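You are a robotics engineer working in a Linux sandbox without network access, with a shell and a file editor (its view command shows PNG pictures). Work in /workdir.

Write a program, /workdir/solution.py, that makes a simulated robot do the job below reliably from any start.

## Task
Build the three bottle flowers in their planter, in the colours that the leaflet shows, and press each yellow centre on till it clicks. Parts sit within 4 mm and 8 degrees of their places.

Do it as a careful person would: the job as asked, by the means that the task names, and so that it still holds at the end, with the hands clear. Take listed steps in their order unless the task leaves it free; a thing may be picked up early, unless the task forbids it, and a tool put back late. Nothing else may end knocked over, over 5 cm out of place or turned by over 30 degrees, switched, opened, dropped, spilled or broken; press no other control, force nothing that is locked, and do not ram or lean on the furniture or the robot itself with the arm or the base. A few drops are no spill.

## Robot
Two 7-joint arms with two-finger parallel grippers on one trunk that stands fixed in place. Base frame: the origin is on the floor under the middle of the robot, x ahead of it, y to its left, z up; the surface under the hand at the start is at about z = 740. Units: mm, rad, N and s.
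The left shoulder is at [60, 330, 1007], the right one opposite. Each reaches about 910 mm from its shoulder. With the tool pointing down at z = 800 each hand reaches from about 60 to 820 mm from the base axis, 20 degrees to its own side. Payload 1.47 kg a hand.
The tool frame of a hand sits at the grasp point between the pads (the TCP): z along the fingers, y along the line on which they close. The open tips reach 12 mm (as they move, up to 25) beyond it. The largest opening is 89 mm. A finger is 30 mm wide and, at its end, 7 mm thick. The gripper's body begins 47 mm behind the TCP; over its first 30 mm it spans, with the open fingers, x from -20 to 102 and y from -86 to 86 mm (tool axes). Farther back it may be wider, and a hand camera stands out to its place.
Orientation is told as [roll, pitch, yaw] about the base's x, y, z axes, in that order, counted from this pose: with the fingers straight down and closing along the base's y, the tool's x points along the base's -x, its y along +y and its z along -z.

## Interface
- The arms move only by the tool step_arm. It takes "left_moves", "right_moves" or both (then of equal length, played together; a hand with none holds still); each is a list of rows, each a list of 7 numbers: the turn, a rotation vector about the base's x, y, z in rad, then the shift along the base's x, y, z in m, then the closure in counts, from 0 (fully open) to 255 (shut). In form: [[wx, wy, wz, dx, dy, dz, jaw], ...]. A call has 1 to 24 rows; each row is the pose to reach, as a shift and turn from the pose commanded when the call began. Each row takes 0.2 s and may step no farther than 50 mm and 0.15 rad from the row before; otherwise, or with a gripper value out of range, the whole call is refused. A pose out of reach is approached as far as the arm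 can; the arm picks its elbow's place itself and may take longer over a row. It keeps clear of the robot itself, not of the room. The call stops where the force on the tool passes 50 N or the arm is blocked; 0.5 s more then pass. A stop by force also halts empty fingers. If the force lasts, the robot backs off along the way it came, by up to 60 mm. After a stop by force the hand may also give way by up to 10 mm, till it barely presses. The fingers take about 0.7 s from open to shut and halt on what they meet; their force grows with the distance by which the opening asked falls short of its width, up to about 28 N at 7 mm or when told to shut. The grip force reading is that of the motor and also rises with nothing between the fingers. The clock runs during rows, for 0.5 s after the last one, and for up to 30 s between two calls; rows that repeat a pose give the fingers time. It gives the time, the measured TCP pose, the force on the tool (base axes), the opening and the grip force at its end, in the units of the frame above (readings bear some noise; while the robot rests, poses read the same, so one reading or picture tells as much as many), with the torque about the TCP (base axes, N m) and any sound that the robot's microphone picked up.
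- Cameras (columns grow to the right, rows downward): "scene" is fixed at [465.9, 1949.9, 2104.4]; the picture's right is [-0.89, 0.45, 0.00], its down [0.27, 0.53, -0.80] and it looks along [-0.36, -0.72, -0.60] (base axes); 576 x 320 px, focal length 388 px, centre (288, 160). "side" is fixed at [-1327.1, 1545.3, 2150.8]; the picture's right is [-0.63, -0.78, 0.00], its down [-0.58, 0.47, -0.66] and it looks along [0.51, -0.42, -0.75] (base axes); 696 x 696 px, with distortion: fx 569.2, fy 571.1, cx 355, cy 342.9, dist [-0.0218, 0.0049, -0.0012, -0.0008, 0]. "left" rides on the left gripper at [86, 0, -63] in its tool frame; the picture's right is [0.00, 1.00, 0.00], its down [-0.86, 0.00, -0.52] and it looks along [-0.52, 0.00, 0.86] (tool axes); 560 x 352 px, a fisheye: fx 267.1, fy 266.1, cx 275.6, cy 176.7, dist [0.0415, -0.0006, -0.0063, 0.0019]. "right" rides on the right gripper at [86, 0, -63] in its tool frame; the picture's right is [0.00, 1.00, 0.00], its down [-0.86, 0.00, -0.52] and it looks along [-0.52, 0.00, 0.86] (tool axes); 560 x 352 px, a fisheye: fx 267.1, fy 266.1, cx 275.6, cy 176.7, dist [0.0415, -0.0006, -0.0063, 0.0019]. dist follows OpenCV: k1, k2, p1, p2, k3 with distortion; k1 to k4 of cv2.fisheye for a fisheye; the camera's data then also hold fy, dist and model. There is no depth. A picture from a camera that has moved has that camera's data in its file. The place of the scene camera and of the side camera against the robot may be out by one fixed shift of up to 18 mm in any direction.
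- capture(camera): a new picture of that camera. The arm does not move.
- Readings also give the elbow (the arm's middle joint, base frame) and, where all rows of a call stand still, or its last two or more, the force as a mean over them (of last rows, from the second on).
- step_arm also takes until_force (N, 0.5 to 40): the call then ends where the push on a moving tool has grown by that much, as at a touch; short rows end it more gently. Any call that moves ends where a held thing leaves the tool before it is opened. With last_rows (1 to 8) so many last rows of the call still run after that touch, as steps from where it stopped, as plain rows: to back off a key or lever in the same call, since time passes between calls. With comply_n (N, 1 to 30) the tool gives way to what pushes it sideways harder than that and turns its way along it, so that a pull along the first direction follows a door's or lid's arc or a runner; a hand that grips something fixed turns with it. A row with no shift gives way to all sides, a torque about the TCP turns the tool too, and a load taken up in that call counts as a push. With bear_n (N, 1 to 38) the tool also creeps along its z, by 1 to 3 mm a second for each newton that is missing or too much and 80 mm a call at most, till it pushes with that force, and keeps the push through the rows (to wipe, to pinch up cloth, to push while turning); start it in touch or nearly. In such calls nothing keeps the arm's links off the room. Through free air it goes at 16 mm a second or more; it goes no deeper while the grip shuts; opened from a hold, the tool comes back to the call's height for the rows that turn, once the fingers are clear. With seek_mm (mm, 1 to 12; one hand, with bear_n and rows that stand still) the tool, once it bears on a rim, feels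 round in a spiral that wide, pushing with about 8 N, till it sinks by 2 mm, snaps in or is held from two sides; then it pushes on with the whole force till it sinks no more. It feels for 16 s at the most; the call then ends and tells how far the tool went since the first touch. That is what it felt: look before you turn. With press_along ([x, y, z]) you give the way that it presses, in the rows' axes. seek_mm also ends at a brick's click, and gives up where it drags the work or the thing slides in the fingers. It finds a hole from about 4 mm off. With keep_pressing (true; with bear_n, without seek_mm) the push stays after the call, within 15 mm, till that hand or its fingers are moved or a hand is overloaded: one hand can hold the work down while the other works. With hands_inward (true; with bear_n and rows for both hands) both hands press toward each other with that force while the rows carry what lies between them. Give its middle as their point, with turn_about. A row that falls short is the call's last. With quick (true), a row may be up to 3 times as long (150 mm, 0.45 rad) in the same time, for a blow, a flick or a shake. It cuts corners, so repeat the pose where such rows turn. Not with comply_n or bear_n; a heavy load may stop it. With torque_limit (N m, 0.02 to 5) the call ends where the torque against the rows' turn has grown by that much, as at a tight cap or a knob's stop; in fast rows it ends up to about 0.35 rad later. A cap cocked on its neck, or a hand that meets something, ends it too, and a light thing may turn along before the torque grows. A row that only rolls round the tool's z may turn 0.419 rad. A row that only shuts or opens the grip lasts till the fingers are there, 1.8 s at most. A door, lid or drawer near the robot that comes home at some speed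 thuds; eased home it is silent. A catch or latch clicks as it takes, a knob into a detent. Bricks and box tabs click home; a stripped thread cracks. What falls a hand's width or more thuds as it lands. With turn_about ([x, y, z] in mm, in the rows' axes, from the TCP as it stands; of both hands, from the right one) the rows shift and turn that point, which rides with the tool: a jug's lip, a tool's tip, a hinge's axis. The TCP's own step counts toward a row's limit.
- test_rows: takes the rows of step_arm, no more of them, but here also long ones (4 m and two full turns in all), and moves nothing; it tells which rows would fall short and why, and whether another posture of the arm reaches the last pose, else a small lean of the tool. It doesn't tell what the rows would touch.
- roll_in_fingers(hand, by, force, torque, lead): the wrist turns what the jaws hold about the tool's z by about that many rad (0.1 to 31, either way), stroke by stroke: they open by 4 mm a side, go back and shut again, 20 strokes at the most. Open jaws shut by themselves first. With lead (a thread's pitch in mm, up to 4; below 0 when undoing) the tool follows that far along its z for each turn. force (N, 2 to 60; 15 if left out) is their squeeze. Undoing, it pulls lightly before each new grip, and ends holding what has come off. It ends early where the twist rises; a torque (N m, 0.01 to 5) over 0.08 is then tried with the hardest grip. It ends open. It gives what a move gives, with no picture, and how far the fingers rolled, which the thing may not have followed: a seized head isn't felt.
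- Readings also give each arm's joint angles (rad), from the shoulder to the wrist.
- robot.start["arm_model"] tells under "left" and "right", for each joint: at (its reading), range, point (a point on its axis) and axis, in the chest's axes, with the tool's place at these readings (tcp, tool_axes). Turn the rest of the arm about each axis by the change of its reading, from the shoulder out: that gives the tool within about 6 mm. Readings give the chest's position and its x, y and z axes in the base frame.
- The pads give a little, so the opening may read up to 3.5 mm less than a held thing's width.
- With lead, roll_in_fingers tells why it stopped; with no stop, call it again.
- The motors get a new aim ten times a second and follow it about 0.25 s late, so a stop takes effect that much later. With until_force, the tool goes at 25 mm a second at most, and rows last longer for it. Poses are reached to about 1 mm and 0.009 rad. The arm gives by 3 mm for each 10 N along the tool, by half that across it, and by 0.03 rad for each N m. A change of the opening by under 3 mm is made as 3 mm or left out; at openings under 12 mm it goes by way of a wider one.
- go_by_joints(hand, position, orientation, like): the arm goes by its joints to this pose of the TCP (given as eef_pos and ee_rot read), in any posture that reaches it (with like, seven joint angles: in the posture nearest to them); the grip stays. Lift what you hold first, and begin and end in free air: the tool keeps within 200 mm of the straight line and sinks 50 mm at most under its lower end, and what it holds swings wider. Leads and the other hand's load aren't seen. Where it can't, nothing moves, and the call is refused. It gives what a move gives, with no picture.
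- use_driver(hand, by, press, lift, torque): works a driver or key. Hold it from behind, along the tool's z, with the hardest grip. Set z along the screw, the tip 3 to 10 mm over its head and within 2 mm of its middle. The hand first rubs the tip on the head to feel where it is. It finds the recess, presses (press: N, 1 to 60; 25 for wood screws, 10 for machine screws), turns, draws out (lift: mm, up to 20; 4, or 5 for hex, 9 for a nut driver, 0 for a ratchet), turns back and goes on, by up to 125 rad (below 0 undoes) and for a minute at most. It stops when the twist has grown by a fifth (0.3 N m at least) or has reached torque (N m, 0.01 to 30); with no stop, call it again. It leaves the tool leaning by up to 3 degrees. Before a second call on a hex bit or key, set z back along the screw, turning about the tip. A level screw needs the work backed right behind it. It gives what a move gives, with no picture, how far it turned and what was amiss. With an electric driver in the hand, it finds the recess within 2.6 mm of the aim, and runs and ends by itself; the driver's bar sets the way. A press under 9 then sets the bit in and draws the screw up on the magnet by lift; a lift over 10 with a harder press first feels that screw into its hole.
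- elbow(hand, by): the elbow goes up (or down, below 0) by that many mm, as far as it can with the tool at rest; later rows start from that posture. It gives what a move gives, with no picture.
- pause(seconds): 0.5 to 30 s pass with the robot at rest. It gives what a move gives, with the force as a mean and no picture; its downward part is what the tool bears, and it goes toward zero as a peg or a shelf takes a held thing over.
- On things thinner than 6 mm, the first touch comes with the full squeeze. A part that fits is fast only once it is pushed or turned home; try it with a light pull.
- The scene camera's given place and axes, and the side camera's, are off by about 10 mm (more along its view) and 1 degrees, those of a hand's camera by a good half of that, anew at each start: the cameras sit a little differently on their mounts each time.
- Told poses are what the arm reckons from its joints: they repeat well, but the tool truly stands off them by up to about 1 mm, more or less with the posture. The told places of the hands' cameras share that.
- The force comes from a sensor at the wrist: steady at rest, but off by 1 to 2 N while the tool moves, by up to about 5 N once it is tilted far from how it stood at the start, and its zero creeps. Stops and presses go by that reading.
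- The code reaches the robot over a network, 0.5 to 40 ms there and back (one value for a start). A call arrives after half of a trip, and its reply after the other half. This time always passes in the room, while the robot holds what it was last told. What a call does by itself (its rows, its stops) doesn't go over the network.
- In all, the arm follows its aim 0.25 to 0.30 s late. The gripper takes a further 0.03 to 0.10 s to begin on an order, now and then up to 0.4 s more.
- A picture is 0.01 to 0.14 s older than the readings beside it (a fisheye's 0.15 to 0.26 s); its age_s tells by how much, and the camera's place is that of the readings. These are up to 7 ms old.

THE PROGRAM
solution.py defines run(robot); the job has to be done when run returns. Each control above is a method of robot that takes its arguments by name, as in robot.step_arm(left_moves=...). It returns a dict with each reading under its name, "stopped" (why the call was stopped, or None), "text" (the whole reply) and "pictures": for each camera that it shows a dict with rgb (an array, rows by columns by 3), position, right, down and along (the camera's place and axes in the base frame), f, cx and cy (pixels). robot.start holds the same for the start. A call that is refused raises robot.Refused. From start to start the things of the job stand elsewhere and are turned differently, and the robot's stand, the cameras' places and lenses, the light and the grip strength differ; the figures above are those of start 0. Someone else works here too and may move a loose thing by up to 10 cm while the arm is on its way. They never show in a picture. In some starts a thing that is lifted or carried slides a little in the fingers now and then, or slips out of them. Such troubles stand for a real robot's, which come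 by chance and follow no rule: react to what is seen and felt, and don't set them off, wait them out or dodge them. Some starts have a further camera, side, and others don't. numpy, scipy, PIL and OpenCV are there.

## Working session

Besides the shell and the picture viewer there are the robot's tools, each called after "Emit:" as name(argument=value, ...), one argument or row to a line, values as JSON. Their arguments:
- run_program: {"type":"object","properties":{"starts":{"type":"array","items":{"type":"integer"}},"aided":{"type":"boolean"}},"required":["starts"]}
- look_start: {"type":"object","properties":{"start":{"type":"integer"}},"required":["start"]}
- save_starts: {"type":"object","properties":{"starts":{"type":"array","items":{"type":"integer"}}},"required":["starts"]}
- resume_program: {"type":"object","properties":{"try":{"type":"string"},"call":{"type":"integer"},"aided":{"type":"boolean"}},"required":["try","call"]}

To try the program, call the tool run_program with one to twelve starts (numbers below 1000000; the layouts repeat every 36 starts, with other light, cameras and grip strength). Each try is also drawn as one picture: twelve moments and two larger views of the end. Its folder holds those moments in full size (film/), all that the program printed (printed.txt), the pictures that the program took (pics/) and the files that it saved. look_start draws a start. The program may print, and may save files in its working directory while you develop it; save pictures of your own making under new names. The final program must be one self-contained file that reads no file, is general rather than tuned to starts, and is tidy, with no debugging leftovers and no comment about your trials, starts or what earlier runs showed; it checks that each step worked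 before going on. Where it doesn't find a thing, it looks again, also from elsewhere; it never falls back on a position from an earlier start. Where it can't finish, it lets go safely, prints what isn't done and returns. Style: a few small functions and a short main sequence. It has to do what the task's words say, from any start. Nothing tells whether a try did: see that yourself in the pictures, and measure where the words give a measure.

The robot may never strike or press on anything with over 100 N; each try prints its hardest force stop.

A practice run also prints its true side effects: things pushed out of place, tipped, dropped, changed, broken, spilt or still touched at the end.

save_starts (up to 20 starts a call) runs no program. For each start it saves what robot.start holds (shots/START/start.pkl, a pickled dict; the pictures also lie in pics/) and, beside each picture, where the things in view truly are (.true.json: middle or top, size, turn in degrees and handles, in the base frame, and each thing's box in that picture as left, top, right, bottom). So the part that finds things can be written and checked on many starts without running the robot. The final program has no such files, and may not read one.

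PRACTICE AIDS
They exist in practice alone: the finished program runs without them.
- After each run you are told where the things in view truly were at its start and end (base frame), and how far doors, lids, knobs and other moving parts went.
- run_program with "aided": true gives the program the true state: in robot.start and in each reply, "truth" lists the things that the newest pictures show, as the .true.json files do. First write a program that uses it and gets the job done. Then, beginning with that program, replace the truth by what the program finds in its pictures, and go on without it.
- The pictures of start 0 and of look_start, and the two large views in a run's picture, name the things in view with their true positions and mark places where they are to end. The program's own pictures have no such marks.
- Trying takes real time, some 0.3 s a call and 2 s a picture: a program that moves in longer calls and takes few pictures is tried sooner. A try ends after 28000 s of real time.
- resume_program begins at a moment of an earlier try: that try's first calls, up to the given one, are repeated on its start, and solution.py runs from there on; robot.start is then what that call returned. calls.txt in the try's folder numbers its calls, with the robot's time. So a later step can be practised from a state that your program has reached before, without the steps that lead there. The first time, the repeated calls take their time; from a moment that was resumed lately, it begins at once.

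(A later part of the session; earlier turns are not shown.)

```bash
cd /workdir && cat src/50_find.py src/60_plan.py
```

```text
# ---------------------------------------------------------------- finding things

CELL = 2.5
GRID = np.stack(np.meshgrid(np.arange(150, 1050, CELL), np.arange(-760, 780, CELL), indexing="ij"), -1)


def plan_map(views, colour, height, doubt=0.3):
    """How far the views agree that each cell of the grid has this colour at this height."""
    total, count = np.zeros(GRID.shape[:2], np.float32), np.zeros(GRID.shape[:2], np.float32)
    for view in views:
        pixels = view.project(np.insert(GRID[::4, ::4], 2, height, axis=2))
        pixels = cv2.remap(np.float32(pixels), *np.float32(np.indices(total.shape)[::-1] / 4), cv2.INTER_LINEAR,
                           borderMode=cv2.BORDER_REPLICATE)
        seen = view.sees(pixels)
        total += sample(view.likeness(colour), pixels) * seen
        count += seen
    return total / (count + doubt)


def spots(score, radius, count):
    """The places of the best round patches in a map."""
    inner, outer = (cv2.GaussianBlur(score, (0, 0), radius * k / CELL) for k in (0.5, 1.2))
    score, size = inner - outer, 2 * int(radius / CELL) + 1
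    rows, columns = np.nonzero((score == cv2.dilate(score, np.ones((size, size), np.uint8))) & (score > 0.04))
    return GRID[rows, columns][np.argsort(-score[rows, columns])[:count]]


def oblong(score, depth, length, yaws, allowed=True):
    """The pose on the table of the best oblong patch in a map; it is `length` long along its own y."""
    along = np.linspace(-0.45, 0.45, 8)
    score, best = cv2.GaussianBlur(score, (0, 0), 1.5), (-np.inf, None)
    for yaw in yaws:
        kernel = np.zeros((2 * int(length / 2 / CELL) + 15,) * 2, np.float32)
        for side in (-1, 1):
            for gap, weight in ((-6, 1), (6, -1)):
                marks = np.vstack([box((side * (depth / 2 + gap),), along * length, (0,)),
                                   box(along * depth, (side * (length / 2 + gap),), (0,))]) @ turn(UP * yaw).T
                np.add.at(kernel, tuple(np.int32(np.round(marks[:, :2] / CELL)).T + len(kernel) // 2), weight)
        match = cv2.filter2D(score, -1, kernel) * allowed
        if match.max() > best[0]:
            best = match.max(), upright([*GRID[np.unravel_index(match.argmax(), match.shape)], TABLE], yaw)
    return best[1]


def best_views(views, point, count=4):
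    seeing = [view for view in views if view.sees(view.project(point + box((-15, 15), (-15, 15), (0,)))).all()]
    return sorted(seeing, key=lambda view: np.linalg.norm(view.local(point)))[:count]


def settle(views, shape, starts, freedom, enough=0.8, reaches=(10, 6, 4, 2.5, 2)):
    """The best of the fits from these starts, the likeliest of which come first."""
    best = starts[0], 0.0
    for start in starts:
        result = fit(views, shape, start, freedom, reaches)
        if result[1] > best[1] + 0.02:
            best = result
        if best[1] > enough:
            break
    return best


def find_planter(views):
    guess = oblong(plan_map(views, "clay", TABLE + 13), 70, 250, np.arange(0, np.pi, 0.1))
    starts = [guess @ upright((0, 0, 0), yaw) for yaw in (-np.pi / 2, np.pi / 2)]
    return settle(best_views(views, guess[:3, 3], 6), PLANTER, starts, (15, 15, 2, 0, 0, 0.1), 1)


def find_leaflet(views, planter):
    behind = (GRID[..., 0] > planter[0, 3]) & (abs(GRID[..., 1] - planter[1, 3]) < 300)
    guess = oblong(plan_map(views, "white", TABLE + 3), 20, 420, np.arange(-0.6, 0.6, 0.04), behind)
    return fit(views, LEAFLET, guess @ frame((-10, 0, 0)), (15, 15, 0, 0, 0, 0.05), (10, 6, 4, 2))


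def read_leaflet(views, leaflet, kind):
    """The colours of a kind of ring, pot by pot, as they are printed."""
    def chroma(rgb):
        return np.array([rgb[0] - (rgb[1] + rgb[2]) / 2, 0.866 * (rgb[1] - rgb[2])])

    def tint(view, spot):
        patch, around = (sample(view.rgb, view.project(apply(leaflet @ SHEET, box(
            (0,), spot[0] + np.linspace(-wide, wide, 15), spot[1] + np.linspace(-high, high, 15))))[None])[0]
            for wide, high in ((9, 4), (25, 40)))
        return chroma(patch.mean(0) / np.percentile(around, 85, axis=0))

    def kinship(colours):
        hues = [np.exp(1j * np.radians(HUES[colour][0])) if colour in HUES else 0j for colour in colours]
        return sum(t @ (hue.real, hue.imag) / (np.linalg.norm(t) + 0.05) for t, hue in zip(tints, hues))

    tints = [sum(tint(view, spot) for view in best_views(views, apply(leaflet @ SHEET, (0, *spot)), 3))
             for spot in PRINTED_RINGS[kind.name]]
    return max(permutations(kind.colours), key=kinship)


def rest_poses(part, place, fallen=False):
    """Ways in which a part may rest over this place, the likeliest first."""
    period = part.kind.period
    ways = [turn(UP * yaw) for yaw in (np.arange(0, period, 0.53 if part.tall else period / 2.9) if period else [0])]
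    if not part.tall:
        tips = [turn(UP * way) @ turn([0.45, 0, 0]) @ turn(-UP * way) for way in np.arange(5) * np.pi / 2.5]
        ways += [tip @ way for tip in tips for way in ways]
        ways += [way @ turn([np.pi, 0, 0]) for way in ways if fallen and period]
    if fallen:
        rolls = (0, np.pi) if part.tall else (0, period / 2) if period else (0,)
        ways += [turn(UP * way) @ turn([tilt, 0, 0]) @ turn(UP * roll) for tilt in (1.57, 1.05, 2.1)
                 for way in np.arange(12) * np.pi / 6 for roll in rolls]
    lows = [((part.corners - UP * part.height / 2) @ way.T)[:, 2].min() for way in ways]
    return [frame(place - UP * low, way) @ frame(-UP * part.height / 2) for way, low in zip(ways, lows)]


def find_parts(views, part, count):
    """Up to so many poses of standing parts like this one, the surest first."""
    heights = {STEM_KIND: (800, 840, 875), SLEEVE_KIND: (785, 815)}.get(part.kind, (753,))
    score, found = np.min([plan_map(views, part.colour, height) for height in heights], axis=0), []
    for place in spots(score, 8 if part.tall else part.radius, count + 4):
        starts = rest_poses(part, np.append(place, TABLE + (9 if part.tall else 5)))
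        freedom = (8, 8, 5, 0.01, 0.01, 0.3) if part.tall else (8, 8, 5, 0.15, 0.15, 0.3)
        pose, share = settle(best_views(views, part.middle(starts[0]), 5), part.shape, starts, freedom)
        if share > 0.35 and all(np.linalg.norm((pose - other)[:2, 3]) > 20 for _, other in found):
            found.append((share, pose))
        if sum(share > 0.6 for share, _ in found) >= count:
            break
    return [pose for _, pose in sorted(found, key=lambda result: -result[0])[:count]]


def poses_along(cloud, part):
    """Poses of a stem that lies along a cloud of points, either way round."""
    middle, line = cloud.mean(0), np.linalg.svd(cloud - cloud.mean(0), full_matrices=False)[2][0]
    ways = [turn(UP * np.arctan2(y, x)) @ turn([0, np.arccos(z), 0]) for x, y, z in (line, -line)]
    return [frame(middle, way) @ frame(-UP * (part.height / 2 + shift)) for shift in (-8, -28, 12) for way in ways]


def without_backdrop(view, part):
    """The same picture without those patches of a part's colour that are too large for it."""
    mask = cv2.morphologyEx(np.uint8(view.likeness(part.colour) > 0.5), cv2.MORPH_OPEN, np.ones((5, 5), np.uint8))
    _, labels, stats, _ = cv2.connectedComponentsWithStats(mask)
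    size = np.hypot(2 * part.radius, part.height) * view.focal[0] / (view.pose[2, 3] - TABLE)
    return view.hiding(mask * (stats[labels, cv2.CC_STAT_AREA] > 1.5 * size ** 2))


def filled(views, part, pose):
    """How much of a part's silhouettes shows its colour."""
    masks = [silhouette(view, pieces_of(part.shape, pose)) > 0 for view in views]
    shown = sum(view.likeness(part.colour)[mask & ~view.hidden].sum() for view, mask in zip(views, masks))
    return shown / (np.sum(masks) + 1)


def find_stray(views, part):
    """The pose of a part that may lie anywhere and any way up, or None."""
    heights = np.arange(TABLE + 5, TABLE + 200, 7)
    views = [without_backdrop(view, part) for view in views]
    layers = np.stack([np.float32(plan_map(views, part.colour, height, 1) > 0.55) for height in heights], -1)
    where = np.argwhere(layers)
    cloud = np.column_stack([GRID[where[:, 0], where[:, 1]], heights[where[:, 2]]])
    inner, outer = (gaussian_filter(layers, (part.radius * k / CELL,) * 2 + (1,))[tuple(where.T)] for k in (0.5, 1.2))
    density, best = inner - outer, (None, 0.35)
    for _ in range(4):
        if len(cloud) < 20 or best[1] > 0.55:
            break
        peak = cloud[density.argmax()]
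        near = np.linalg.norm(cloud - peak, axis=1) < max(part.height, 2 * part.radius)
        if part.kind is STEM_KIND:
            starts = poses_along(cloud[near], part)
        else:
            starts = rest_poses(part, np.append(cloud[near, :2].mean(0), TABLE + 5), True)
            starts += [moved(start, UP * (peak[2] - part.middle(start)[2])) for start in starts if peak[2] > TABLE + 35]
        result = settle(views, part.shape, starts, (8, 8, 6, 0.15, 0.15, 0.25), 1 if part.tall else 0.8)
        if result[1] > best[1] and filled(views, part, result[0]) > 0.3:
            best = result
        cloud, density = cloud[~near], density[~near]
    return best[0]


def hole_side(views, part):
    """The pose of a centre, turned over if the views show the hole in its foot at the other end."""
    votes = 0
    for view in views:
        facing = unit(view.pose[:3, 3] - part.middle()) @ part.pose[:3, 2]
        circles = [view.project(apply(part.pose, disc(radius, part.height * (facing > 0)))) for radius in (2, 9)]
        inner, outer = sample(view.hsv[..., 2], circles)
        votes += facing * (ramp(inner.min() / np.median(outer), 0.7, 0.9) - 0.5)
    return part.pose if votes >= 0 else part.pose @ frame(UP * part.height, turn([np.pi, 0, 0]))


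def find_kit(views):
    """All the parts; those that the views don't show have no pose."""
    parts = []
    for kind in KINDS:
        for colour in dict.fromkeys(kind.colours):
            alike = [Part(kind, colour) for _ in range(kind.colours.count(colour))]
            for part, pose in zip(alike, find_parts(views, alike[0], len(alike))):
                part.pose = pose
            parts += alike
    return parts
# ---------------------------------------------------------------- room to move

BARRED = 100.0
MARGINS = ((1, BARRED), (2, 3.0), (4, 1.0), (8, 0.3))  # cells of room beside the hand, and the cost of lacking them


def surface(xs, ys, zs, spacing):
    axes = [np.linspace(low, high, int(np.ceil((high - low) / spacing)) + 1) for low, high in (xs, ys, zs)]
    points = box(*axes)
    return points[((points == points.min(0)) | (points == points.max(0))).any(1)]


@lru_cache
def hand_points(opening):
    """Points on the outside of the gripper and its camera, in the tool's frame."""
    y, z = opening / 2, finger_advance(opening)
    finger = np.vstack([surface((-12, 12), (y, y + 7.3), (z - 30, z + 12), 6),
                        surface((-15, 15), (y, y + 7.3), (z - 30, z + 9), 6),
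                        surface((-12, 12), (y + 7, y + 14), (z - 32, z - 1), 8),
                        surface((-20, 20), (y + 7, y + 26), (z - 45, z - 22), 9),
                        surface((-16, 16), (y + 26, y + 54), (-80, z - 38), 9)])
    return np.vstack([finger, finger * (1, -1, 1), surface((-29, 29), (-55, 55), (-95, -41), 10),
                      surface((-39, 39), (-55, 55), (-135, -95), 10), surface((-62, -39), (-24, 24), (-124, -72), 10),
                      surface((29, 114), (-27, 27), (-125, -74), 10), surface((70, 114), (-27, 27), (-74, -48), 10)])


def cells(points):
    index = np.int32((points[..., :2] - GRID[0, 0]) / CELL + 0.5)
    return index[..., 0].clip(0, GRID.shape[0] - 1), index[..., 1].clip(0, GRID.shape[1] - 1)


def round_kernel(radius):
    return cv2.getStructuringElement(cv2.MORPH_ELLIPSE, (2 * radius + 1,) * 2)


def paint(heights, pieces):
    for piece in pieces:
        mask = np.zeros(heights.shape, np.uint8)
        cv2.fillConvexPoly(mask, cv2.convexHull(np.stack(cells(piece)[::-1], 1)), 1)
        np.maximum(heights, mask * np.float32(piece[:, 2].max()), out=heights)
    return heights


def strain(shoulder, poses):
    """The cost of tool poses to the arm: 0 if it is at ease, BARRED or more beyond its limits."""
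    angles, wrist, _ = posture(shoulder, poses)
    span, aside = (np.linalg.norm((wrist - shoulder)[..., :axes], axis=-1) for axes in (3, 2))
    ends = np.array([wrist, poses[..., :3, 3], poses[..., :3, 3] - 247 * poses[..., :3, 2]])
    from_other_arm = np.linalg.norm((ends - shoulder * (1, -1, 1))[..., :2], axis=-1).min(0)
    limits = ((span, 570, FARTHEST), (span, 270, 180), (aside, 200, 110), (from_other_arm, 280, 205),
              (angles[..., 5], 0.6, 0.22), (abs(angles[..., 4]), 1.1, 1.9), (abs(angles[..., 6]), 1.2, 2.7),
              (-np.sign(shoulder[1]) * poses[..., 1, 3], 150, 340))
    used = np.array([(value - easy) / (limit - easy) for value, easy, limit in limits]).clip(0)
    return (used ** 2 + BARRED * (used > 1)).sum(0)


class Room:
    """The heights of everything on the table, against which poses of a hand are weighed."""

    def __init__(self, heights):
        self.levels = [cv2.dilate(heights, round_kernel(room)) for room, _ in MARGINS]

    def crowding(self, shoulder, poses, points):
        points = points @ np.swapaxes(poses[..., :3, :3], -1, -2) + poses[..., None, :3, 3]
        where = cells(points)
        cost = sum(price * (points[..., 2] < level[where]).any(-1) for level, (_, price) in zip(self.levels, MARGINS))
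        _, wrist, elbow = posture(shoulder, poses)
        joints = [poses[..., :3, 3] - back * poses[..., :3, 2] for back in (160, 205, 247)]
        joints += [wrist + share * (elbow - wrist) for share in (0, 0.15, 0.3, 0.45, 0.6)]
        belly = np.stack(joints, -2)[..., None, :] + np.vstack([disc(40, -20, 0, 8), disc(22, -48, 0, 5)])
        gap = (belly[..., 2] - self.levels[-1][cells(belly)]).min((-1, -2), initial=np.inf)
        return cost + BARRED * (gap < 5) + ramp(gap, 35, 5)

    def cost(self, hand, poses, points, lifted=None, base=0):
        """The cost of tool poses, which are approached from the `lifted` ones."""
        shoulder = hand.shoulder
        cost = base + np.maximum(strain(shoulder, poses), strain(shoulder, poses if lifted is None else lifted))
        for pose in hand.failures:
            cost += 3 * ramp(turned(poses, pose) + np.linalg.norm((poses - pose)[..., :3, 3], axis=-1) / 100, 1.2, 0.3)
        free = np.flatnonzero(cost < BARRED)
        for batch in np.array_split(free, len(free) // 200 + 1):
            cost.flat[batch] += self.crowding(shoulder, poses.reshape(-1, 4, 4)[batch], points)
        return cost

    def hides(self, point, eyes):
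        """For each eye, whether something stands between it and the point."""
        sight = point + (eyes - point)[:, None] * np.linspace(0.15, 1, 40)[:, None]
        return (sight[..., 2] < self.levels[2][cells(sight)]).any(1)

    def route(self, hand, goal, points, gap):
        """Goals that lead up, across and down, no higher than it takes to pass `gap` over everything.

        Also tells whether the arm can follow them.
        """
        best = np.inf, None, False
        for height in np.arange(max(hand.pose[2, 3], goal[2, 3]), 1300, 25):
            goals = [within_reach(hand.shoulder, moved(end, UP * (height - end[2, 3]))) for end in (hand.pose, goal)]
            legs = [np.array(hand.path(start, end, 30)) for start, end in zip((hand.pose, *goals), (*goals, goal))]
            strains = [strain(hand.shoulder, leg).max() for leg in legs]
            crowding = [self.crowding(hand.shoulder, shifted(leg, -UP * sink), points).max()
                        for leg, sink in zip(legs, (0, gap, 0))]
            cost = height / 200 + sum(strains) + 3 * sum(crowding)
            best = min(best, (cost, goals + [goal], max(strains) < BARRED), key=lambda way: way[0])
            if best[0] < height / 200 + 0.6:
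                break
        return best[1:]


def within_reach(shoulder, pose, spare=8):
    for _ in range(4):
        arm = posture(shoulder, pose)[1] - shoulder
        pose = moved(pose, -unit(arm * (1, 1, 0)) * max(0, np.linalg.norm(arm) - FARTHEST + spare))
    return pose


def grip_pose(width, heading, lean):
    """The tool's pose with the lower corner of the fingertips at height 0 and the pads beside the z axis."""
    pose, tip = tool_pose((0, 0, 0), heading, lean), 12 + finger_advance(width)
    pad = apply(pose, (-6 * np.clip(lean / 0.3, -1, 1), 0, tip - 6))
    corner = (tip - 3) * np.cos(lean) + 12 * abs(np.sin(lean)) + 3
    return moved(pose, (-pad[0], -pad[1], corner))


def touching(pose, point):
    """The tool's pose, shifted so that the lowest part of its shut fingertips is at this point."""
    points = apply(pose, hand_points(0))
    return moved(pose, point - points[points[:, 2] < points[:, 2].min() + 1].mean(0))


def lean_in_hand(held):
    """The tool's lean when a part that is held like this stands upright."""
    return np.arctan2(held[0, 2], -held[2, 2])


def setting_down(part, lay, held, opening):
    """The tool's pose that has the held part as nearly upright as a level top at the origin allows, and its cost.

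    A tall part that would not stay standing is laid down as it lay.
    """
    lean, best = lean_in_hand(held), (None, np.inf)
    for allowed in np.linspace(np.clip(lean, -1.3, 1.3), 0, 20):
        pose = frame(rotation=held[:3, :3].T @ turn([0, allowed - lean, 0]))
        low, lowest = (apply(pose, points)[:, 2].min() for points in (apply(held, part.corners), hand_points(opening)))
        drop = max(0, low - lowest + 1)
        cost = abs(allowed - lean) + drop / 25
        if cost < best[1]:
            best = moved(pose, (*-part.middle(pose @ held)[:2], drop - low)), cost
    if part.kind is STEM_KIND or part.tall and best[1] > 0.08:
        return moved(lay, UP * part.kind.width / 2 - part.middle(lay)) @ inverse(held), 2.5
    return best


def way_out(poses):
    """The most upward direction in which open fingers come off a part."""
    return unit(UP - poses[..., :3, 1] * poses[..., 2:3, 1])


def turned(poses, other):
    """A measure of how far poses are turned from another: 1.4 for each radian."""
    return np.linalg.norm((poses - other)[..., :3, :3], axis=(-1, -2))


def shifted(poses, shifts):
    poses = np.array(poses)
    poses[..., :3, 3] += shifts
    return poses
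```

```bash
cd /workdir && cat src/65_table.py src/90_main.py; cat exp/debug.py exp/slip.py; awk 'length>120 {print FILENAME": "FNR}' src/*.py
```

```text
# ---------------------------------------------------------------- the work table

HEADINGS = np.arange(60) * np.pi / 30
LEANS = {-0.55: 4, -0.35: 3, -0.2: 2, 0: 0.5, 0.15: 0.15, 0.3: 0, 0.45: 0, 0.6: 0.15, 0.75: 0.6, 0.9: 3}  # and costs
LOW_LEANS = np.arange(-0.45, 1, 0.15)  # as far as the hand can lean with its fingertips on the table


@lru_cache
def all_grips(kind):
    """The ways to hold a standing part, in its frame, by lean and heading."""
    return shifted([[grip_pose(kind.width, heading, lean) for heading in HEADINGS] for lean in LEANS], UP * kind.grip)


def grip_prices(kind):
    on_corner = 0.5 + 0.5 * np.cos(8 * HEADINGS)  # the sleeve has eight faces and rolls if gripped between them
    return np.array([*LEANS.values()])[:, None] + on_corner * (kind is SLEEVE_KIND)


def cheapest(poses, costs):
    return poses[np.unravel_index(costs.argmin(), costs.shape)]


def sections(part):
    """The outlines on which the fingers can close when a part has fallen."""
    heights = {STEM_KIND: (110, 95, 130, 80, 145, 50, 20), SLEEVE_KIND: (58, 68, 50, -5)}.get(part.kind)
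    return [apply(part.pose, points) for points in
            ([disc(part.kind.width / 2, height, corners=60) for height in heights] if heights else [part.corners])]


def contacts(points, axis, heading):
    """How much askew level fingers meet an outline round this axis, and the middle between where they meet it."""
    across = turn(UP * heading)[:, 1]
    near, far = (points[side > side.max() - 0.3].mean(0) for side in (points @ across, -points @ across))
    return max(np.linalg.norm(np.cross(unit(far - near), across)), abs(axis @ across)), (near + far) / 2


def yaws_of(kind):
    """The turns against the planter in which a part looks as in the leaflet."""
    return kind.yaw + np.arange(0, 2 * np.pi - 0.01, kind.period or HEADINGS[1])


class Table:
    """What is known of the planter, the fixtures and the parts."""

    def __init__(self, planter, leaflet, wood, parts):
        self.planter, self.leaflet, self.wood, self.parts = planter, leaflet, wood, parts
        self.boards = np.zeros(wood.shape, np.uint8)
        stems = np.array([part.pose[:3, 3] for part in parts if part.kind is STEM_KIND])
        line = np.linalg.svd(stems - stems.mean(0))[2][0]
        fixtures = [apply(upright(stems.mean(0), np.arctan2(line[1], line[0])), RACK_BAR)]
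        fixtures += [SLEEVE_PEG + part.pose[:3, 3] for part in parts if part.kind is SLEEVE_KIND]
        for contour in cv2.findContours(np.uint8(wood > 0.6), cv2.RETR_EXTERNAL, cv2.CHAIN_APPROX_SIMPLE)[0]:
            if cv2.contourArea(contour) * CELL ** 2 > 150 ** 2:
                middle, _, angle = outline = cv2.minAreaRect(contour)
                cv2.fillConvexPoly(self.boards, np.int32(np.round(cv2.boxPoints(outline))), 1)
                board = upright([*GRID[0, 0] + np.flip(middle) * CELL, TABLE], wrap(-np.radians(angle), np.pi / 2))
                if np.linalg.norm(board[:3, 3] - stems.mean(0)) > 250:
                    fixtures += [apply(board, peg) for peg in RING_PEGS]
        self.ground = paint(np.float32(TABLE + 9 * self.boards), fixtures + [apply(leaflet, slab) for slab in EASEL])
        wall = max(planter[1, 3] - PLANTER_TO_WALL, stems[:, 1].mean() - RACK_TO_WALL, GRID[0, 0, 1])
        self.ground[GRID[..., 1] <= wall] = np.float32(2000)
        self.between = cv2.fillConvexPoly(0 * self.boards, cv2.convexHull(cv2.findNonZero(self.boards)), 1)

    def pieces(self, without=()):
        return [piece for part in self.parts if part.pose is not None and part not in without
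                for piece in pieces_of(part.shape, part.pose)]

    def heights(self, without=(), extra=()):
        return paint(self.ground.copy(), [*pieces_of(PLANTER, self.planter), *self.pieces(without), *extra])

    def room(self, without=(), extra=()):
        return Room(self.heights(without, extra))

    def loose(self):
        return self.flower(None)

    def flower(self, pot):
        return [part for part in self.parts if part.pot == pot]

    def on_pot(self, pot, height, yaw=0.0):
        return self.planter @ upright((POTS[pot][0], 0, POTS[pot][1] + height), yaw)

    def built(self, last):
        """The pieces of all three flowers as they will stand once this kind of part is on them."""
        return [piece for kind in KINDS[:KINDS.index(last) + 1] for pot in range(3)
                for piece in pieces_of(kind.shape(""), self.on_pot(pot, kind.seat, kind.yaw))]

    def move_planter(self, pose):
        for part in self.parts:
            if part.pot is not None:
                part.pose = pose @ inverse(self.planter) @ part.pose
        self.planter = pose

    def resting_place(self, hand, part, held, level, room):
        """The easiest tool pose that is `level` over a free place between or on the boards."""
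        heights, resting = self.heights(), level @ held
        flat = cv2.dilate(heights, None) == cv2.erode(heights, None)
        bare = self.between & flat & (heights == TABLE + 9 * self.boards)
        clear = cv2.distanceTransform(np.uint8(bare), cv2.DIST_L2, 5) * CELL
        spots = np.dstack([GRID, heights])[::10, ::10][clear[::10, ::10] > 15]
        places = np.array([[upright(spot, yaw) for yaw in HEADINGS[::5]] for spot in spots])
        spare = np.array([[clear[cells(apply(place @ resting, part.skin))].min() for place in row] for row in places])
        prices = 2 * ramp(spare, 60, 0) ** 2 + BARRED * (spare < CELL)
        prices += np.linalg.norm(spots - self.planter[:3, 3], axis=1)[:, None] / 1000
        costs = room.cost(hand, shifted(places @ level, UP * 2), hand_points(part.kind.play), base=prices)
        if tilt_of(resting) > 0.9:
            costs += self.retaking_costs(hand, part, resting, places, room, BARRED * (costs >= BARRED)).clip(0, 20) / 4
        return cheapest(places, costs) @ level

    def retaking_costs(self, hand, part, resting, places, room, base):
        """For each place where a part may be laid down, the cost of a grasp there that lets it be set upright."""
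        laid = copy(part)
        laid.pose = moved(resting, UP * TABLE)
        grasps, costs = self.fallen_grasps(laid)
        costs += self.onward_costs(hand, laid, grasps, None)
        costs += [abs(lean_in_hand(held)) for held in inverse(grasps) @ laid.pose]
        grasps, points = shifted(grasps, UP * (3 - TABLE)), hand_points(laid.play())
        return np.min([room.cost(hand, places @ grasps[best], points, base=base + costs[best])
                       for best in np.argsort(costs)[:4]], 0)

    def best_drag(self, hand, part):
        """The cost, tool pose and shift with which shut fingertips on top of a part draw it into the open."""
        heights, room, skin = self.heights([part]), self.room([part]), apply(part.pose, part.skin)
        clutter = np.clip(heights - skin[:, 2].min(), 0, 60) + 15 * (1 - self.between)
        clutter = cv2.GaussianBlur(clutter, (0, 0), 25 / CELL)
        top = part.middle() + UP * (part.kind.width if part.tall else part.height) / 2
        tools = np.array([touching(tool_pose(top, heading, lean) @ upright((0, 0, 0), roll), top)
                          for heading in HEADINGS[::2] for lean in (0.3, 0.6, 0.9) for roll in (0, -0.8, 0.8, -1.6, 1.6)])
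        tools = tools[np.argsort(room.cost(hand, shifted(tools, UP * 2), hand_points(0)))[:50]]
        ways = []
        for shift in np.vstack([disc(length, 0, corners=12) for length in (45, 90)]):
            steps = shift * np.linspace(0, 1, 7)[:, None]
            caught = np.clip(heights[cells(skin + steps[:, None])] - skin[:, 2] - 3, 0, 10).mean(1)
            costs = np.max([room.cost(hand, shifted(tools, step + UP * 2), hand_points(0))
                            for step in steps[::2]], 0)
            cost = costs.min() + 20 * (caught.max() - caught[0]) + clutter[cells(skin + shift)].mean()
            ways.append((cost, tools[costs.argmin()], shift))
        return min(ways, key=lambda way: way[0])

    def fallen_grasps(self, part):
        """Tool poses from above in which the fingers close squarely on a fallen part, with their costs."""
        grasps, costs, axis = [], [], part.pose[:3, 2]
        for points in sections(part):
            ways = [(*contacts(points, axis, heading), heading) for heading in HEADINGS + np.arctan2(axis[1], axis[0])]
            for skew, point, heading in sorted(ways, key=lambda way: way[0])[:2 if part.tall else 24]:
                point[2] = np.clip(self.ground[cells(point)] + 1, point[2] - 8, point[2] - 1.5)
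                grasps += [moved(grip_pose(part.width(), heading, lean), point) for lean in LOW_LEANS]
                costs += [min((skew / 0.08) ** 2, 20)] * len(LOW_LEANS)
        return np.array(grasps), np.array(costs)

    def picks(self, hand, part, room):
        """Tool poses to grip a part with where it is, each a little higher if it lacks room, and their costs."""
        if part.fallen():
            grasps, base = self.fallen_grasps(part)
        else:
            grasps, base = part.pose @ all_grips(part.kind), grip_prices(part.kind)
        costs = np.full(base.shape, BARRED)
        for lift, price in ((0, 0), (3, 1), (3, 4), (3, 12)):
            grasps = shifted(grasps, UP * lift * (costs >= BARRED)[..., None])
            lifted = shifted(grasps, way_out(grasps) * part.kind.draw)
            costs = np.minimum(costs, room.cost(hand, grasps, hand_points(part.play()), lifted,
                                                base + price + BARRED * (costs < BARRED)))
        return grasps, costs

    def best_grasp(self, hand, part, pot, stay=0.0):
        """The cost and pose of the grasp that is easiest here and afterwards; `stay` is the price of turning."""
        grasps, costs = self.picks(hand, part, self.room([part]))
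        costs += self.onward_costs(hand, part, grasps, pot) + stay * turned(grasps, hand.pose)
        return costs.min(), cheapest(grasps, costs)

    def best_regrasp(self, hand, part, pot, seat):
        """The cost and pose of the easiest grasp with which a part on its flower is brought to its seat."""
        grips = all_grips(part.kind)
        costs = grip_prices(part.kind) + 0.1 * turned(part.pose @ grips, hand.pose)
        costs += sum(self.place_costs(hand, part, pot, pose @ grips) for pose in (part.pose, seat))
        return costs.min(), part.pose @ cheapest(grips, costs)

    def place_costs(self, hand, part, pot, poses):
        lifted = shifted(poses, UP * (part.kind.mouth - part.kind.seat + 12))
        return self.room(self.flower(pot) + [part]).cost(hand, poses, hand_points(part.kind.play), lifted)

    def onward_costs(self, hand, part, grasps, pot):
        """For each grasp, the cost of going on to this pot, or with no pot, of setting the part down upright."""
        kind = part.kind
        if not part.fallen():
            costs = 0 * grasps[..., 0, 0] if pot is None else \
                self.place_costs(hand, part, pot, self.on_pot(pot, kind.seat, kind.yaw) @ all_grips(kind))
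            ways = len(yaws_of(kind))
            return np.tile(costs.reshape(len(LEANS), ways, -1).min(1), ways)
        if kind is STEM_KIND and pot is not None:
            seats = np.array([self.on_pot(pot, kind.seat, yaw) for yaw in HEADINGS[::2]])
            return self.place_costs(hand, part, pot, seats[:, None] @ inverse(part.pose) @ grasps).min(0)
        if kind is STEM_KIND or pot is not None:
            return np.full(len(grasps), 0 if pot is None else BARRED)
        return np.array([4 * setting_down(part, part.pose, inverse(grasp) @ part.pose, part.play())[1]
                         for grasp in grasps])
def run(robot):
    hands = [Hand(robot, "left"), Hand(robot, "right")]
    try:
        builder = Builder(hands, *survey(hands))
    except Stuck as trouble:
        print("Nothing was built;", trouble)
        return
    parts = builder.table.parts
    try:
        for part in parts:
            if not part.tall:
                builder.persist(builder.make_way, part)
        while builder.table.loose():
            builder.persist(builder.add_next)
    except (Stuck, robot.Refused) as trouble:
        print("Stopped:", trouble)
    builder.withdraw()
    undone = [part.name for part in parts if not part.sits]
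    print("Not in place: " + ", ".join(undone) if undone else "All three flowers are built.")
import pickle, time, traceback
np.set_printoptions(precision=1, suppress=True, linewidth=200)
SHOTS, LOG, STACK, NOW, INSIDE, HANDS = [], [], [], [0.0], [], {}
def log(*a): LOG.append('%5.0f ' % NOW[0] + '. ' * len(STACK) + ' '.join(str(x) for x in a))
def pp(p): return '%s ax%s yaw %.0f' % (p[:3, 3], np.degrees(p[:2, 2]) if p[2, 2] > .7 else np.round(p[:3, 2], 2), np.degrees(yaw_of(p)))
BUILDERS = []; _init = Builder.__init__
def init(b, *a): _init(b, *a); BUILDERS.append(b)
Builder.__init__ = init
_capture = Hand.capture
def capture(h):
    pic = _capture(h); SHOTS.append(dict(name='/'.join(STACK), side=h.side, pic=pic, pose=h.pose.copy(), opening=h.opening, camera=h.camera, balance=h.balance, held=[(b.part.kind.name, b.part.colour, b.held) for b in BUILDERS if b.part])); log('pic', len(SHOTS) - 1); return pic
Hand.capture = capture
_read = Hand.read
def read(h, r):
    _read(h, r); HANDS[h.side] = h; NOW[0] = r['time_s']; heard = [l for l in r['text'].split('\n') if l.startswith('heard')]
    j = np.array(r[h.side + '_joint angles']); m = posture(h.shoulder, h.pose)
    log(h.side[0], h.pose[:3, 3], 'h%.0f l%.0f' % (np.degrees(heading_of(h.pose)), np.degrees(np.arccos(np.clip(-h.pose[2, 2], -1, 1)))), 'F', h.force, 'w', h.opening, 'elb%.0f j6 %.1f' % (np.linalg.norm(r[h.side + '_elbow'] - m[2]), j[5]), 'TOUCH' if 'changed by as much as was asked' in (r['stopped'] or '') else (r['stopped'] or '')[:150], *heard)
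    if heard and 'snap' not in str(heard): print('heard %.0f' % NOW[0], heard[0][7:30])
    return r
Hand.read = read
_fit = fit
def fit(views, shape, pose, freedom, reaches=(8, 5, 3, 2)):
    p, s = _fit(views, shape, pose, freedom, reaches)
    if STACK and STACK[-1] not in ('survey', 'search', 'find_planter_again') and not INSIDE: log('fit', list(shape), pp(p), 'd', (p - pose)[:3, 3], 'share %.2f' % s)
    return p, s
_settle = settle
def settle(views, shape, starts, *a):
    INSIDE.append(1); p, s = _settle(views, shape, starts, *a); INSIDE.pop(); log('settle', list(shape), pp(p), 'd', (p - starts[0])[:3, 3], 'share %.2f' % s); return p, s
def traced(f, name):
    def g(*a, **k):
        log(name, *[getattr(x, 'name', x) for x in a if isinstance(x, (Part, Kind, int))]); STACK.append(name)
        try: return f(*a, **k)
        except Setback as e: log('SETBACK', e); raise
        finally: STACK.pop()
    return g
for n in dir(Builder):
    if n in 'look_for drag rearrange inspect search fetch let_go bring find_planter_again thread lower press put_on put_aside make_way add_next adjust press_with_fingertips sits grip turn_over'.split(): setattr(Builder, n, traced(getattr(Builder, n), n))
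survey = traced(survey, 'survey')
_run = run
def run(robot):
    t0 = time.time()
    try: _run(robot)
    except Exception: traceback.print_exc(); raise
    finally:
        for s in SHOTS:
            if s['name'] == 'survey':
                s.update(camera=HANDS[s['side']].camera, balance=HANDS[s['side']].balance)
        pickle.dump(SHOTS, open('shots.pkl', 'wb')); open('log.txt', 'w').write('\n'.join(LOG) + '\n'); print('real %.0f cpu %.0f pics %d' % (time.time() - t0, time.process_time(), len(SHOTS)))
# test: lets some parts fall while they are carried
PLAN = {}; RNG = []
_play = Hand.play
def play(h, rows, **o):
    r = _play(h, rows, **o)
    if BUILDERS and not RNG:
        T = BUILDERS[0].table; RNG.append(np.random.default_rng(int(abs(T.planter[0, 3] * 1000))))
        for k in RNG[0].permutation(5)[:3]:
            PLAN[[p for p in T.parts if p.kind is KINDS[k]][RNG[0].integers(3)]] = RNG[0].integers(1, 4)
    b = BUILDERS[0] if BUILDERS else None
    if b and b.part in PLAN and 'bring' in STACK:
        PLAN[b.part] -= 1
        if PLAN[b.part] <= 0:
            del PLAN[b.part]; log('DROP', b.part.name, pp(h.pose @ b.held)); print('DROP %.0f' % NOW[0], b.part.name, (h.pose @ b.held)[:3, 3].round())
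            h.open(h.opening + 8); h.open(0); r = dict(h.reply, stopped='slip')
    return r
Hand.play = play
src/65_table.py: 128
```

```bash
cd /workdir && cat src/10_geom.py src/20_shapes.py
```

```text
"""Builds three flowers in their planter: stems, leaf sleeves, large rings, small rings and centres, in that order.

The hand cameras find everything by fitting known shapes to coloured edges. Each part is gripped, measured in the
fingers, threaded by feel and checked by sight or by its click. A part that was moved or dropped is searched for.
"""
from contextlib import suppress
from copy import copy
from dataclasses import dataclass
from functools import lru_cache
from itertools import permutations

import cv2
import numpy as np
from scipy.ndimage import gaussian_filter
from scipy.optimize import least_squares
from scipy.spatial.transform import Rotation

# ---------------------------------------------------------------- frames (mm, rad)

TABLE = 740.0
FULL_OPENING = 88.9
UP = np.array([0.0, 0.0, 1.0])
TOOL_DOWN = np.diag([-1.0, 1.0, -1.0])


def turn(vector):
    return Rotation.from_rotvec(np.array(vector, float)).as_matrix()


def turn_vector(matrix):
    return Rotation.from_matrix(matrix).as_rotvec()


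def frame(position=(0, 0, 0), rotation=np.eye(3)):
    pose = np.eye(4)
    pose[:3, :3], pose[:3, 3] = rotation, position
    return pose


def upright(position, yaw=0.0):
    return frame(position, turn(UP * yaw))


def moved(pose, shift):
    return frame(shift) @ pose


def apply(pose, points):
    return np.asarray(points, float) @ pose[:3, :3].T + pose[:3, 3]


def inverse(pose):
    return np.linalg.inv(pose)


def unit(vector):
    return vector / (np.linalg.norm(vector, axis=-1, keepdims=True) + 1e-12)


def yaw_of(pose):
    return np.arctan2(pose[1, 0] - pose[0, 1], pose[0, 0] + pose[1, 1])


def tilt_of(pose):
    return np.arccos(np.clip(pose[2, 2], -1, 1))


def wrap(angle, period=2 * np.pi):
    return (angle + period / 2) % period - period / 2


def ramp(value, low, high):
    return np.clip((value - low) / (high - low), 0, 1)

# ---------------------------------------------------------------- the kit, as convex pieces by colour
# Each part's frame has its origin in the middle of its foot and z along its axis.

def disc(radius, height, x=0.0, corners=24):
    angles = np.arange(corners) * 2 * np.pi / corners
    return np.stack([x + radius * np.cos(angles), radius * np.sin(angles), np.full(corners, float(height))], 1)


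def rod(radius, low, high, x=0.0, corners=24):
    return np.vstack([disc(radius, low, x, corners), disc(radius, high, x, corners)])


def box(xs, ys, zs):
    return np.array([[x, y, z] for x in xs for y in ys for z in zs], float)


def pieces_of(shape, pose):
    return [apply(pose, piece) for pieces in shape.values() for piece in pieces]


def ring_pieces(petals, height, middle, length, width, rise):
    angles = np.linspace(-1.95, 1.95, 13)
    x = np.append(middle + length * np.cos(angles), [8, 8])
    y = np.append(width * np.sin(angles), [3.9, -3.9])
    petal = np.stack([x, y, np.polyval(rise[1:], x - 8) + rise[0] * y * y], 1)
    return [rod(9, 0, height)] + [petal @ turn(UP * k * 2 * np.pi / petals).T for k in range(petals)]


def leaf(root, tip, low, high):
    return np.array([[root + (tip - root) * t, side * width, low + (high - low) * t - 14 * t * (1 - t)]
                     for t, width in zip(np.linspace(0, 1, 6), (2.7, 7.3, 9.1, 8.2, 5.0, 0.2)) for side in (-1, 1)])


def finger_slab(half_width, tip, ys):
    angles = np.linspace(0, np.pi / 2, 4)
    edge = [(side * (half_width - 3 + 3 * np.cos(a)), tip - 3 + 3 * np.sin(a)) for side in (-1, 1) for a in angles]
    return np.array([[x, y, z] for x, z in edge + [(-half_width, -8), (half_width, -8)] for y in ys])


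POTS = [(94.0, 46.0), (0.0, 80.0), (-94.0, 60.0)]  # place along the planter and height, from the white dot's end
PLANTER = {"soil": [disc(25.3, height, x, 32) for x, height in POTS],
           "clay": [box((-124.5, 124.5), (-34.7, 34.7), (0, 15))]
           + [piece for x, top in POTS for piece in (rod(31, top - 10, top, x, 32), rod(27, 15, top - 10, x))]}
STEM = {"green": [rod(3.78, 0, 138.3, corners=16)], "yellow": [rod(3.78, 138.3, 154, corners=16)]}
STEM_TIP = {"yellow": STEM["yellow"]}
POT_TOP = {"soil": [disc(25.3, 0, corners=32)], "dark": [disc(4.2, 0)]}
SLEEVE = {"green": [rod(6.5, 0, 76, corners=16), leaf(6, 39.5, 8.8, 38.7), leaf(-6, -37.6, 22, 47.6)]}
CENTRE = {"yellow": [np.vstack([rod(13.25, 0, 12.5), disc(12.1, 14)])]}
LARGE_RING = ring_pieces(6, 19, 28.7, 12.3, 13.9, (0.0117, 0.0007, 0.38, -0.3))
SMALL_RING = ring_pieces(5, 18, 21.4, 8.5, 11.0, (0.0192, 0.0159, 0.18, 1.4))
OPEN_FINGERS = {"dark": [finger_slab(half_width, tip, side * np.array(ys)) for side in (-1, 1)
                         for half_width, tip, ys in ((14.7, 10.6, (44.45, 46.45)), (15, 12, (46.45, 51.8)))]}

SHEET = frame((0, 0, 4), turn([0, 0.524, 0]))  # the leaflet's frame lies in the middle of its foot, x toward its back
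LEAFLET = {"white": [apply(SHEET, box((0,), (-211, 211), (0, 301)))]}
EASEL = [box((x, x + 10), (-214, 214), (0, min(x + 16, 306 - x, 156) * 1.73)) for x in range(-3, 305, 10)]
RACK_BAR, SLEEVE_PEG = box((-101, 101), (-13, 13), (0, 26)), rod(4, 0, 26)
PLANTER_TO_WALL, RACK_TO_WALL = 735, 340  # the table's right end stands against a wall, at least so far off
RING_PEGS = [rod(4, 0, 22) + (x, y, 0) for x in (-93, 0, 93) for y in (-55, 73)]
PRINTED_RINGS = {"large ring": [(120, 58), (151.5, 72), (183, 71)],  # across and up the sheet, pot by pot
                 "small ring": [(120, 77), (151.5, 92), (183, 91)]}


@dataclass(eq=False)
class Kind:
    """A kind of part. Heights on a flower count from the top of its pot."""
    name: str
    colours: tuple
    pieces: object
    width: float    # between the fingers
    play: float     # how far they open round it
    grip: float     # how far above its foot the fingers end
    draw: float     # how far it is lifted to come clear of what it stands in
    mouth: float    # height of its foot as it begins to slide on
    seat: float     # height of its foot at the end
    period: float   # the turn after which it looks the same; 0 if it is round
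    yaw: float      # its turn against the planter in the leaflet

    def shape(self, colour):
        return self.pieces if isinstance(self.pieces, dict) else {colour: self.pieces}


KINDS = [Kind("stem", ("green",) * 3, STEM, 7.5, 21.5, 106, 40, 0, -30, 0, 0),
         Kind("sleeve", ("green",) * 3, SLEEVE, 13, 27, 60, 35, 124, 0, 2 * np.pi, 0.44),
         Kind("large ring", ("red", "pink", "purple"), LARGE_RING, 18, 27, 8.5, 30, 124, 76, np.pi / 3, 0),
         Kind("small ring", ("blue", "white", "orange"), SMALL_RING, 18, 27, 9, 30, 124, 95, np.pi / 2.5, 0.52),
         Kind("centre", ("yellow",) * 3, CENTRE, 26.5, 40.5, 2.5, 30, 124, 114, 0, 0)]
STEM_KIND, SLEEVE_KIND, CENTRE_KIND = KINDS[0], KINDS[1], KINDS[4]


class Part:
    def __init__(self, kind, colour):
        self.kind, self.colour, self.shape = kind, colour, kind.shape(colour)
        self.name = f"{colour} {kind.name}"
        self.corners = np.concatenate(pieces_of(self.shape, frame()))
        self.height = self.corners[:, 2].max()
        self.radius = np.hypot(*self.corners[:, :2].T).max()
        self.tall = self.height > 50
        self.skin = np.vstack([self.corners[::3], (self.corners[::3] + self.corners[::3].mean(0)) / 2])
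        self.pose = self.last_seen = self.pot = None
        self.sits = self.studied = False

    def middle(self, pose=None):
        return apply(self.pose if pose is None else pose, UP * self.height / 2)

    def lose(self, pose):
        self.pose, self.last_seen = None, self.middle(pose)

    def fallen(self):
        return self.pose is not None and tilt_of(self.pose) > 0.9

    def width(self):
        """What the fingers close on: a fallen ring is taken by the tips of its petals."""
        return 1.95 * self.radius if self.fallen() and not self.tall else self.kind.width

    def play(self):
        """How far the fingers open round it."""
        return min(self.width() + 14, FULL_OPENING) if self.fallen() else self.kind.play
```

```bash
cd /workdir && cat src/30_vision.py; cat ed.py; cat t124.py
```

```text
# ---------------------------------------------------------------- pictures

# Hue, half width of the hue band and least saturation, with the table top taken as grey.
HUES = {"blue": (217, 22, 0.25), "purple": (272, 22, 0.2), "pink": (338, 13, 0.2),
        "red": (2, 7, 0.42), "orange": (23, 7, 0.55), "yellow": (50, 11, 0.45),
        "green": (112, 45, 0.22), "clay": (14, 6.5, 0.4), "wood": (34, 8, 0.25)}


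class View:
    """One fisheye picture with the pose of its camera."""

    def __init__(self, picture, pose, balance=np.ones(3), hidden=None):
        self.picture, self.pose, self.hidden = picture, pose, hidden
        self.rgb = picture["rgb"].astype(np.float32) * np.float32(balance)
        self.focal = np.array([picture["f"], picture["fy"]])
        self.middle = np.array([picture["cx"], picture["cy"]])
        self.hsv = cv2.cvtColor(cv2.GaussianBlur(self.rgb, (0, 0), 0.8), cv2.COLOR_RGB2HSV)
        self.maps = {}

    def stretch(self, angle):
        return np.polyval([*self.picture["dist"][::-1], 1.0], angle * angle)

    def local(self, points):
        return (np.asarray(points, float) - self.pose[:3, 3]) @ self.pose[:3, :3]

    def project(self, points):
        local = self.local(points)
        radius = np.hypot(local[..., 0], local[..., 1])[..., None] + 1e-9
        angle = np.minimum(np.arctan2(radius, local[..., 2:]), 1.5)
        return self.middle + self.focal * local[..., :2] / radius * angle * self.stretch(angle)

    def rays(self, pixels):
        flat = (np.asarray(pixels, float) - self.middle) / self.focal
        angle = radius = np.linalg.norm(flat, axis=-1, keepdims=True) + 1e-9
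        for _ in range(5):
            angle = radius / self.stretch(angle)
        return np.concatenate([flat / radius * np.sin(angle), np.cos(angle)], -1) @ self.pose[:3, :3].T

    def at_height(self, pixels, height):
        rays = self.rays(pixels)
        return self.pose[:3, 3] + rays * (height - self.pose[2, 3]) / np.minimum(rays[..., 2:], -1e-3)

    def sees(self, pixels):
        """Which of these pixels lie within the picture and beside the fingers."""
        rows, columns = self.rgb.shape[:2]
        x, y = np.moveaxis(np.round(pixels).astype(int), -1, 0)
        inside = (x > 3) & (x < columns - 4) & (y > 3) & (y < rows - 4)
        inside &= np.linalg.norm((pixels - self.middle) / self.focal, axis=-1) < 1.08
        if self.hidden is not None:
            inside &= ~self.hidden[y.clip(0, rows - 1), x.clip(0, columns - 1)]
        return inside

    def in_frame(self, pose):
        """The same picture for work in another frame."""
        view = copy(self)
        view.pose = inverse(pose) @ self.pose
        return view

    def hiding(self, mask):
        """The same picture with these pixels left out."""
        view = copy(self)
        view.hidden = self.hidden | (cv2.dilate(mask, np.ones((3, 3), np.uint8)) > 0)
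        return view

    def without(self, pieces):
        return self.hiding(silhouette(self, pieces))

    def likeness(self, colour):
        """For each pixel, from 0 to 1, how much it has this colour."""
        if colour not in self.maps:
            self.maps = dict([*self.maps.items()][-1:])
            self.maps[colour] = np.float32(colour_score(colour, *cv2.split(self.hsv)))
        return self.maps[colour]


def colour_score(colour, hue, saturation, value):
    if colour == "dark":
        return ramp(value, 95, 45)
    if colour == "soil":
        return ramp(abs(wrap(hue - 26, 360)), 13, 7) * ramp(saturation, 0.54, 0.42) \
            * ramp(saturation, 0.1, 0.2) * ramp(value, 175, 140)
    if colour == "white":
        warm = ramp(saturation * np.cos(np.radians(hue - 38)), 0.02, 0.06) * ramp(abs(wrap(hue - 40, 360)), 45, 25)
        return ramp(saturation, 0.3, 0.2) * np.maximum(warm * ramp(value, 70, 110), ramp(value, 185, 225))
    middle, width, least = HUES[colour]
    return ramp(abs(wrap(hue - middle, 360)), 1.25 * width, 0.75 * width) \
        * ramp(saturation, least - 0.08, least + 0.08) * ramp(value, 15, 30)


def outline(view, piece, spacing=2.5):
    """Points along the silhouette of a convex piece, with their pixels and outward normals."""
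    local = view.local(piece)
    if local[:, 2].min() < 15:
        return np.zeros((0, 3)), np.zeros((0, 2)), np.zeros((0, 2))
    hull = cv2.convexHull(np.float32(local[:, :2] / local[:, 2:]), returnPoints=False)[:, 0]
    corners = piece[np.append(hull, hull[0])]
    run = np.append(0, np.cumsum(np.linalg.norm(np.diff(view.project(corners), axis=0), axis=1) + 1e-6))
    marks = np.linspace(0, run[-1] - 0.2, max(8, int(run[-1] / spacing)), endpoint=False)
    points, ahead = (np.stack([np.interp(marks + gap, run, c) for c in corners.T], 1) for gap in (0, 0.2))
    pixels = view.project(points)
    return points, pixels, unit(view.project(ahead) - pixels)[:, ::-1] * (1, -1)


def silhouette(view, pieces):
    mask = np.zeros(view.rgb.shape[:2], np.uint8)
    for piece in pieces:
        pixels = outline(view, piece)[1]
        if len(pixels):
            cv2.fillPoly(mask, [np.int32(np.round(pixels * 8))], 1, shift=3)
    return mask


def sample(image, pixels):
    pixels = np.float32(pixels)
    return cv2.remap(image, pixels[..., 0], pixels[..., 1], cv2.INTER_LINEAR, borderMode=cv2.BORDER_REPLICATE)


def visible_outline(view, pieces):
    points, pixels, normals = (np.concatenate(a) for a in zip(*(outline(view, p) for p in pieces)))
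    keep = view.sees(pixels - 2 * normals) & view.sees(pixels + 2 * normals)
    if keep.any() and len(pieces) > 1:
        cover = np.float32(silhouette(view, pieces))
        keep &= sample(cover, pixels[:, None] + normals[:, None] * [[2.0], [3.5]]).max(1) < 0.4
    return points[keep], pixels[keep], normals[keep]


def on_edges(view, pieces):
    """The share of the pieces' silhouette that lies on an edge of any colour; glare does not mislead it."""
    _, pixels, normals = visible_outline(view, pieces)
    if not len(pixels):
        return 0.0
    smooth = cv2.GaussianBlur(view.rgb, (0, 0), 0.8)
    across = sample(smooth, pixels[:, None] + normals[:, None] * np.arange(-5, 6)[:, None])
    steps = np.linalg.norm(across[:, 2:] - across[:, :-2], axis=2)
    here = steps[:, 3:6].max(1)
    return np.mean(ramp(here, 8, 20) * ramp(here / (steps.max(1) + 1e-6), 0.6, 0.95))


def match_edges(view, pieces, colour, reach):
    """Pairs the visible silhouette of the pieces with edges of that colour up to `reach` pixels off."""
    points, pixels, normals = visible_outline(view, pieces)
    if not len(points):
        return points, pixels, normals, np.zeros(0, bool)
    offsets = np.arange(-reach - 1.5, reach + 1.6, 0.5)
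    profile = sample(view.likeness(colour), pixels[:, None] + normals[:, None] * offsets[:, None])
    drop = profile[:, :-6] - profile[:, 6:]
    best = np.argmax(drop * (1 - 0.4 * (offsets[3:-3] / reach) ** 2), axis=1)
    found = drop[np.arange(len(best)), best] > 0.3
    edges = pixels + normals * offsets[best + 3, None]
    for _ in range(2):
        across = sample(view.rgb, edges[:, None] + normals[:, None] * np.linspace(-2, 2, 9)[:, None])
        step = across[:, :1] - across[:, -1:]
        share = np.clip(((across - across[:, -1:]) * step).sum(2) / ((step * step).sum(2) + 1), 0, 1)
        edges = edges + normals * np.clip((share.sum(1, keepdims=True) - 0.5) / 2 - 2, -0.8, 0.8)
    return points, edges, normals, found & view.sees(edges)


def fit(views, shape, pose, freedom, reaches=(8, 5, 3, 2)):
    """Moves a shape ({colour: convex pieces}) onto its edges in the views.

    `freedom` is the expected error of `pose`: three shifts and three turns along the base's axes.
    Returns the pose and the share of the visible silhouette that lies on an edge.
    """
    pivot = apply(pose, np.concatenate(sum(shape.values(), [])).mean(0))
    freedom, change, share = np.array(freedom, float), np.zeros(6), 0.0

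    def placed(change):
        shift, spin = np.split(change * freedom, 2)
        return frame(pivot + shift, turn(spin)) @ frame(-pivot) @ pose

    def gaps(change):
        now = placed(change)
        return np.concatenate([((view.project(apply(now, points)) - edges) * normals).sum(1)
                               for view, points, edges, normals in pairs])

    for reach in reaches:
        now, pairs, visible = placed(change), [], 0
        for view in views:
            for colour, pieces in shape.items():
                points, edges, normals, found = match_edges(view, [apply(now, p) for p in pieces], colour, reach)
                pairs.append((view, apply(inverse(now), points[found]), edges[found], normals[found]))
                visible += len(found)
        if sum(len(pair[1]) for pair in pairs) < 8:
            return now, 0.0
        for _ in range(3):
            gap = gaps(change)
            slope = np.stack([(gaps(change + step) - gap) * 1e3 for step in np.eye(6) * 1e-3], 1)
            weight = 0.5 / (1 + (gap / (0.25 * reach)) ** 2)
            change -= np.linalg.solve(slope.T * weight @ slope + np.eye(6), slope.T @ (weight * gap) + change)
        share = np.sum(np.exp(-0.7 * gaps(change) ** 2)) / visible
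    return placed(change), share


def agreement(views, shape, pose):
    return fit(views, shape, pose, np.zeros(6), (2,))[1]
def sub(f,a,b):
    f='src/'+f+'.py' if '/' not in f else f
    s=open(f).read(); assert s.count(a)==1,(f,a,s.count(a)); open(f,'w').write(s.replace(a,b))
__name__='x'; exec(open('plan_test.py').read())
B=world(124); T=B.table; S=pickle.load(open('runs/026_start124/shots.pkl','rb'))
def V(i):
    x=S[i]; h=Hand.__new__(Hand); h.camera,h.balance=x['camera'],x['balance']; return h.view(x['pic'],x['opening']).without(pieces_of(LEAFLET,T.leaflet))
part=[p for p in T.parts if p.colour=='white'][0]
_s=settle
def settle(*a):
    r=_s(*a); print('  ',r[0][:3,3],r[0][:3,2],'%.2f'%r[1],'%.2f'%filled(a[0],part,r[0])); return r
for idx in ((113,114,115),(116,117,118)):
    p=find_stray([V(i) for i in idx],part); print(idx,None if p is None else part.middle(p))
```

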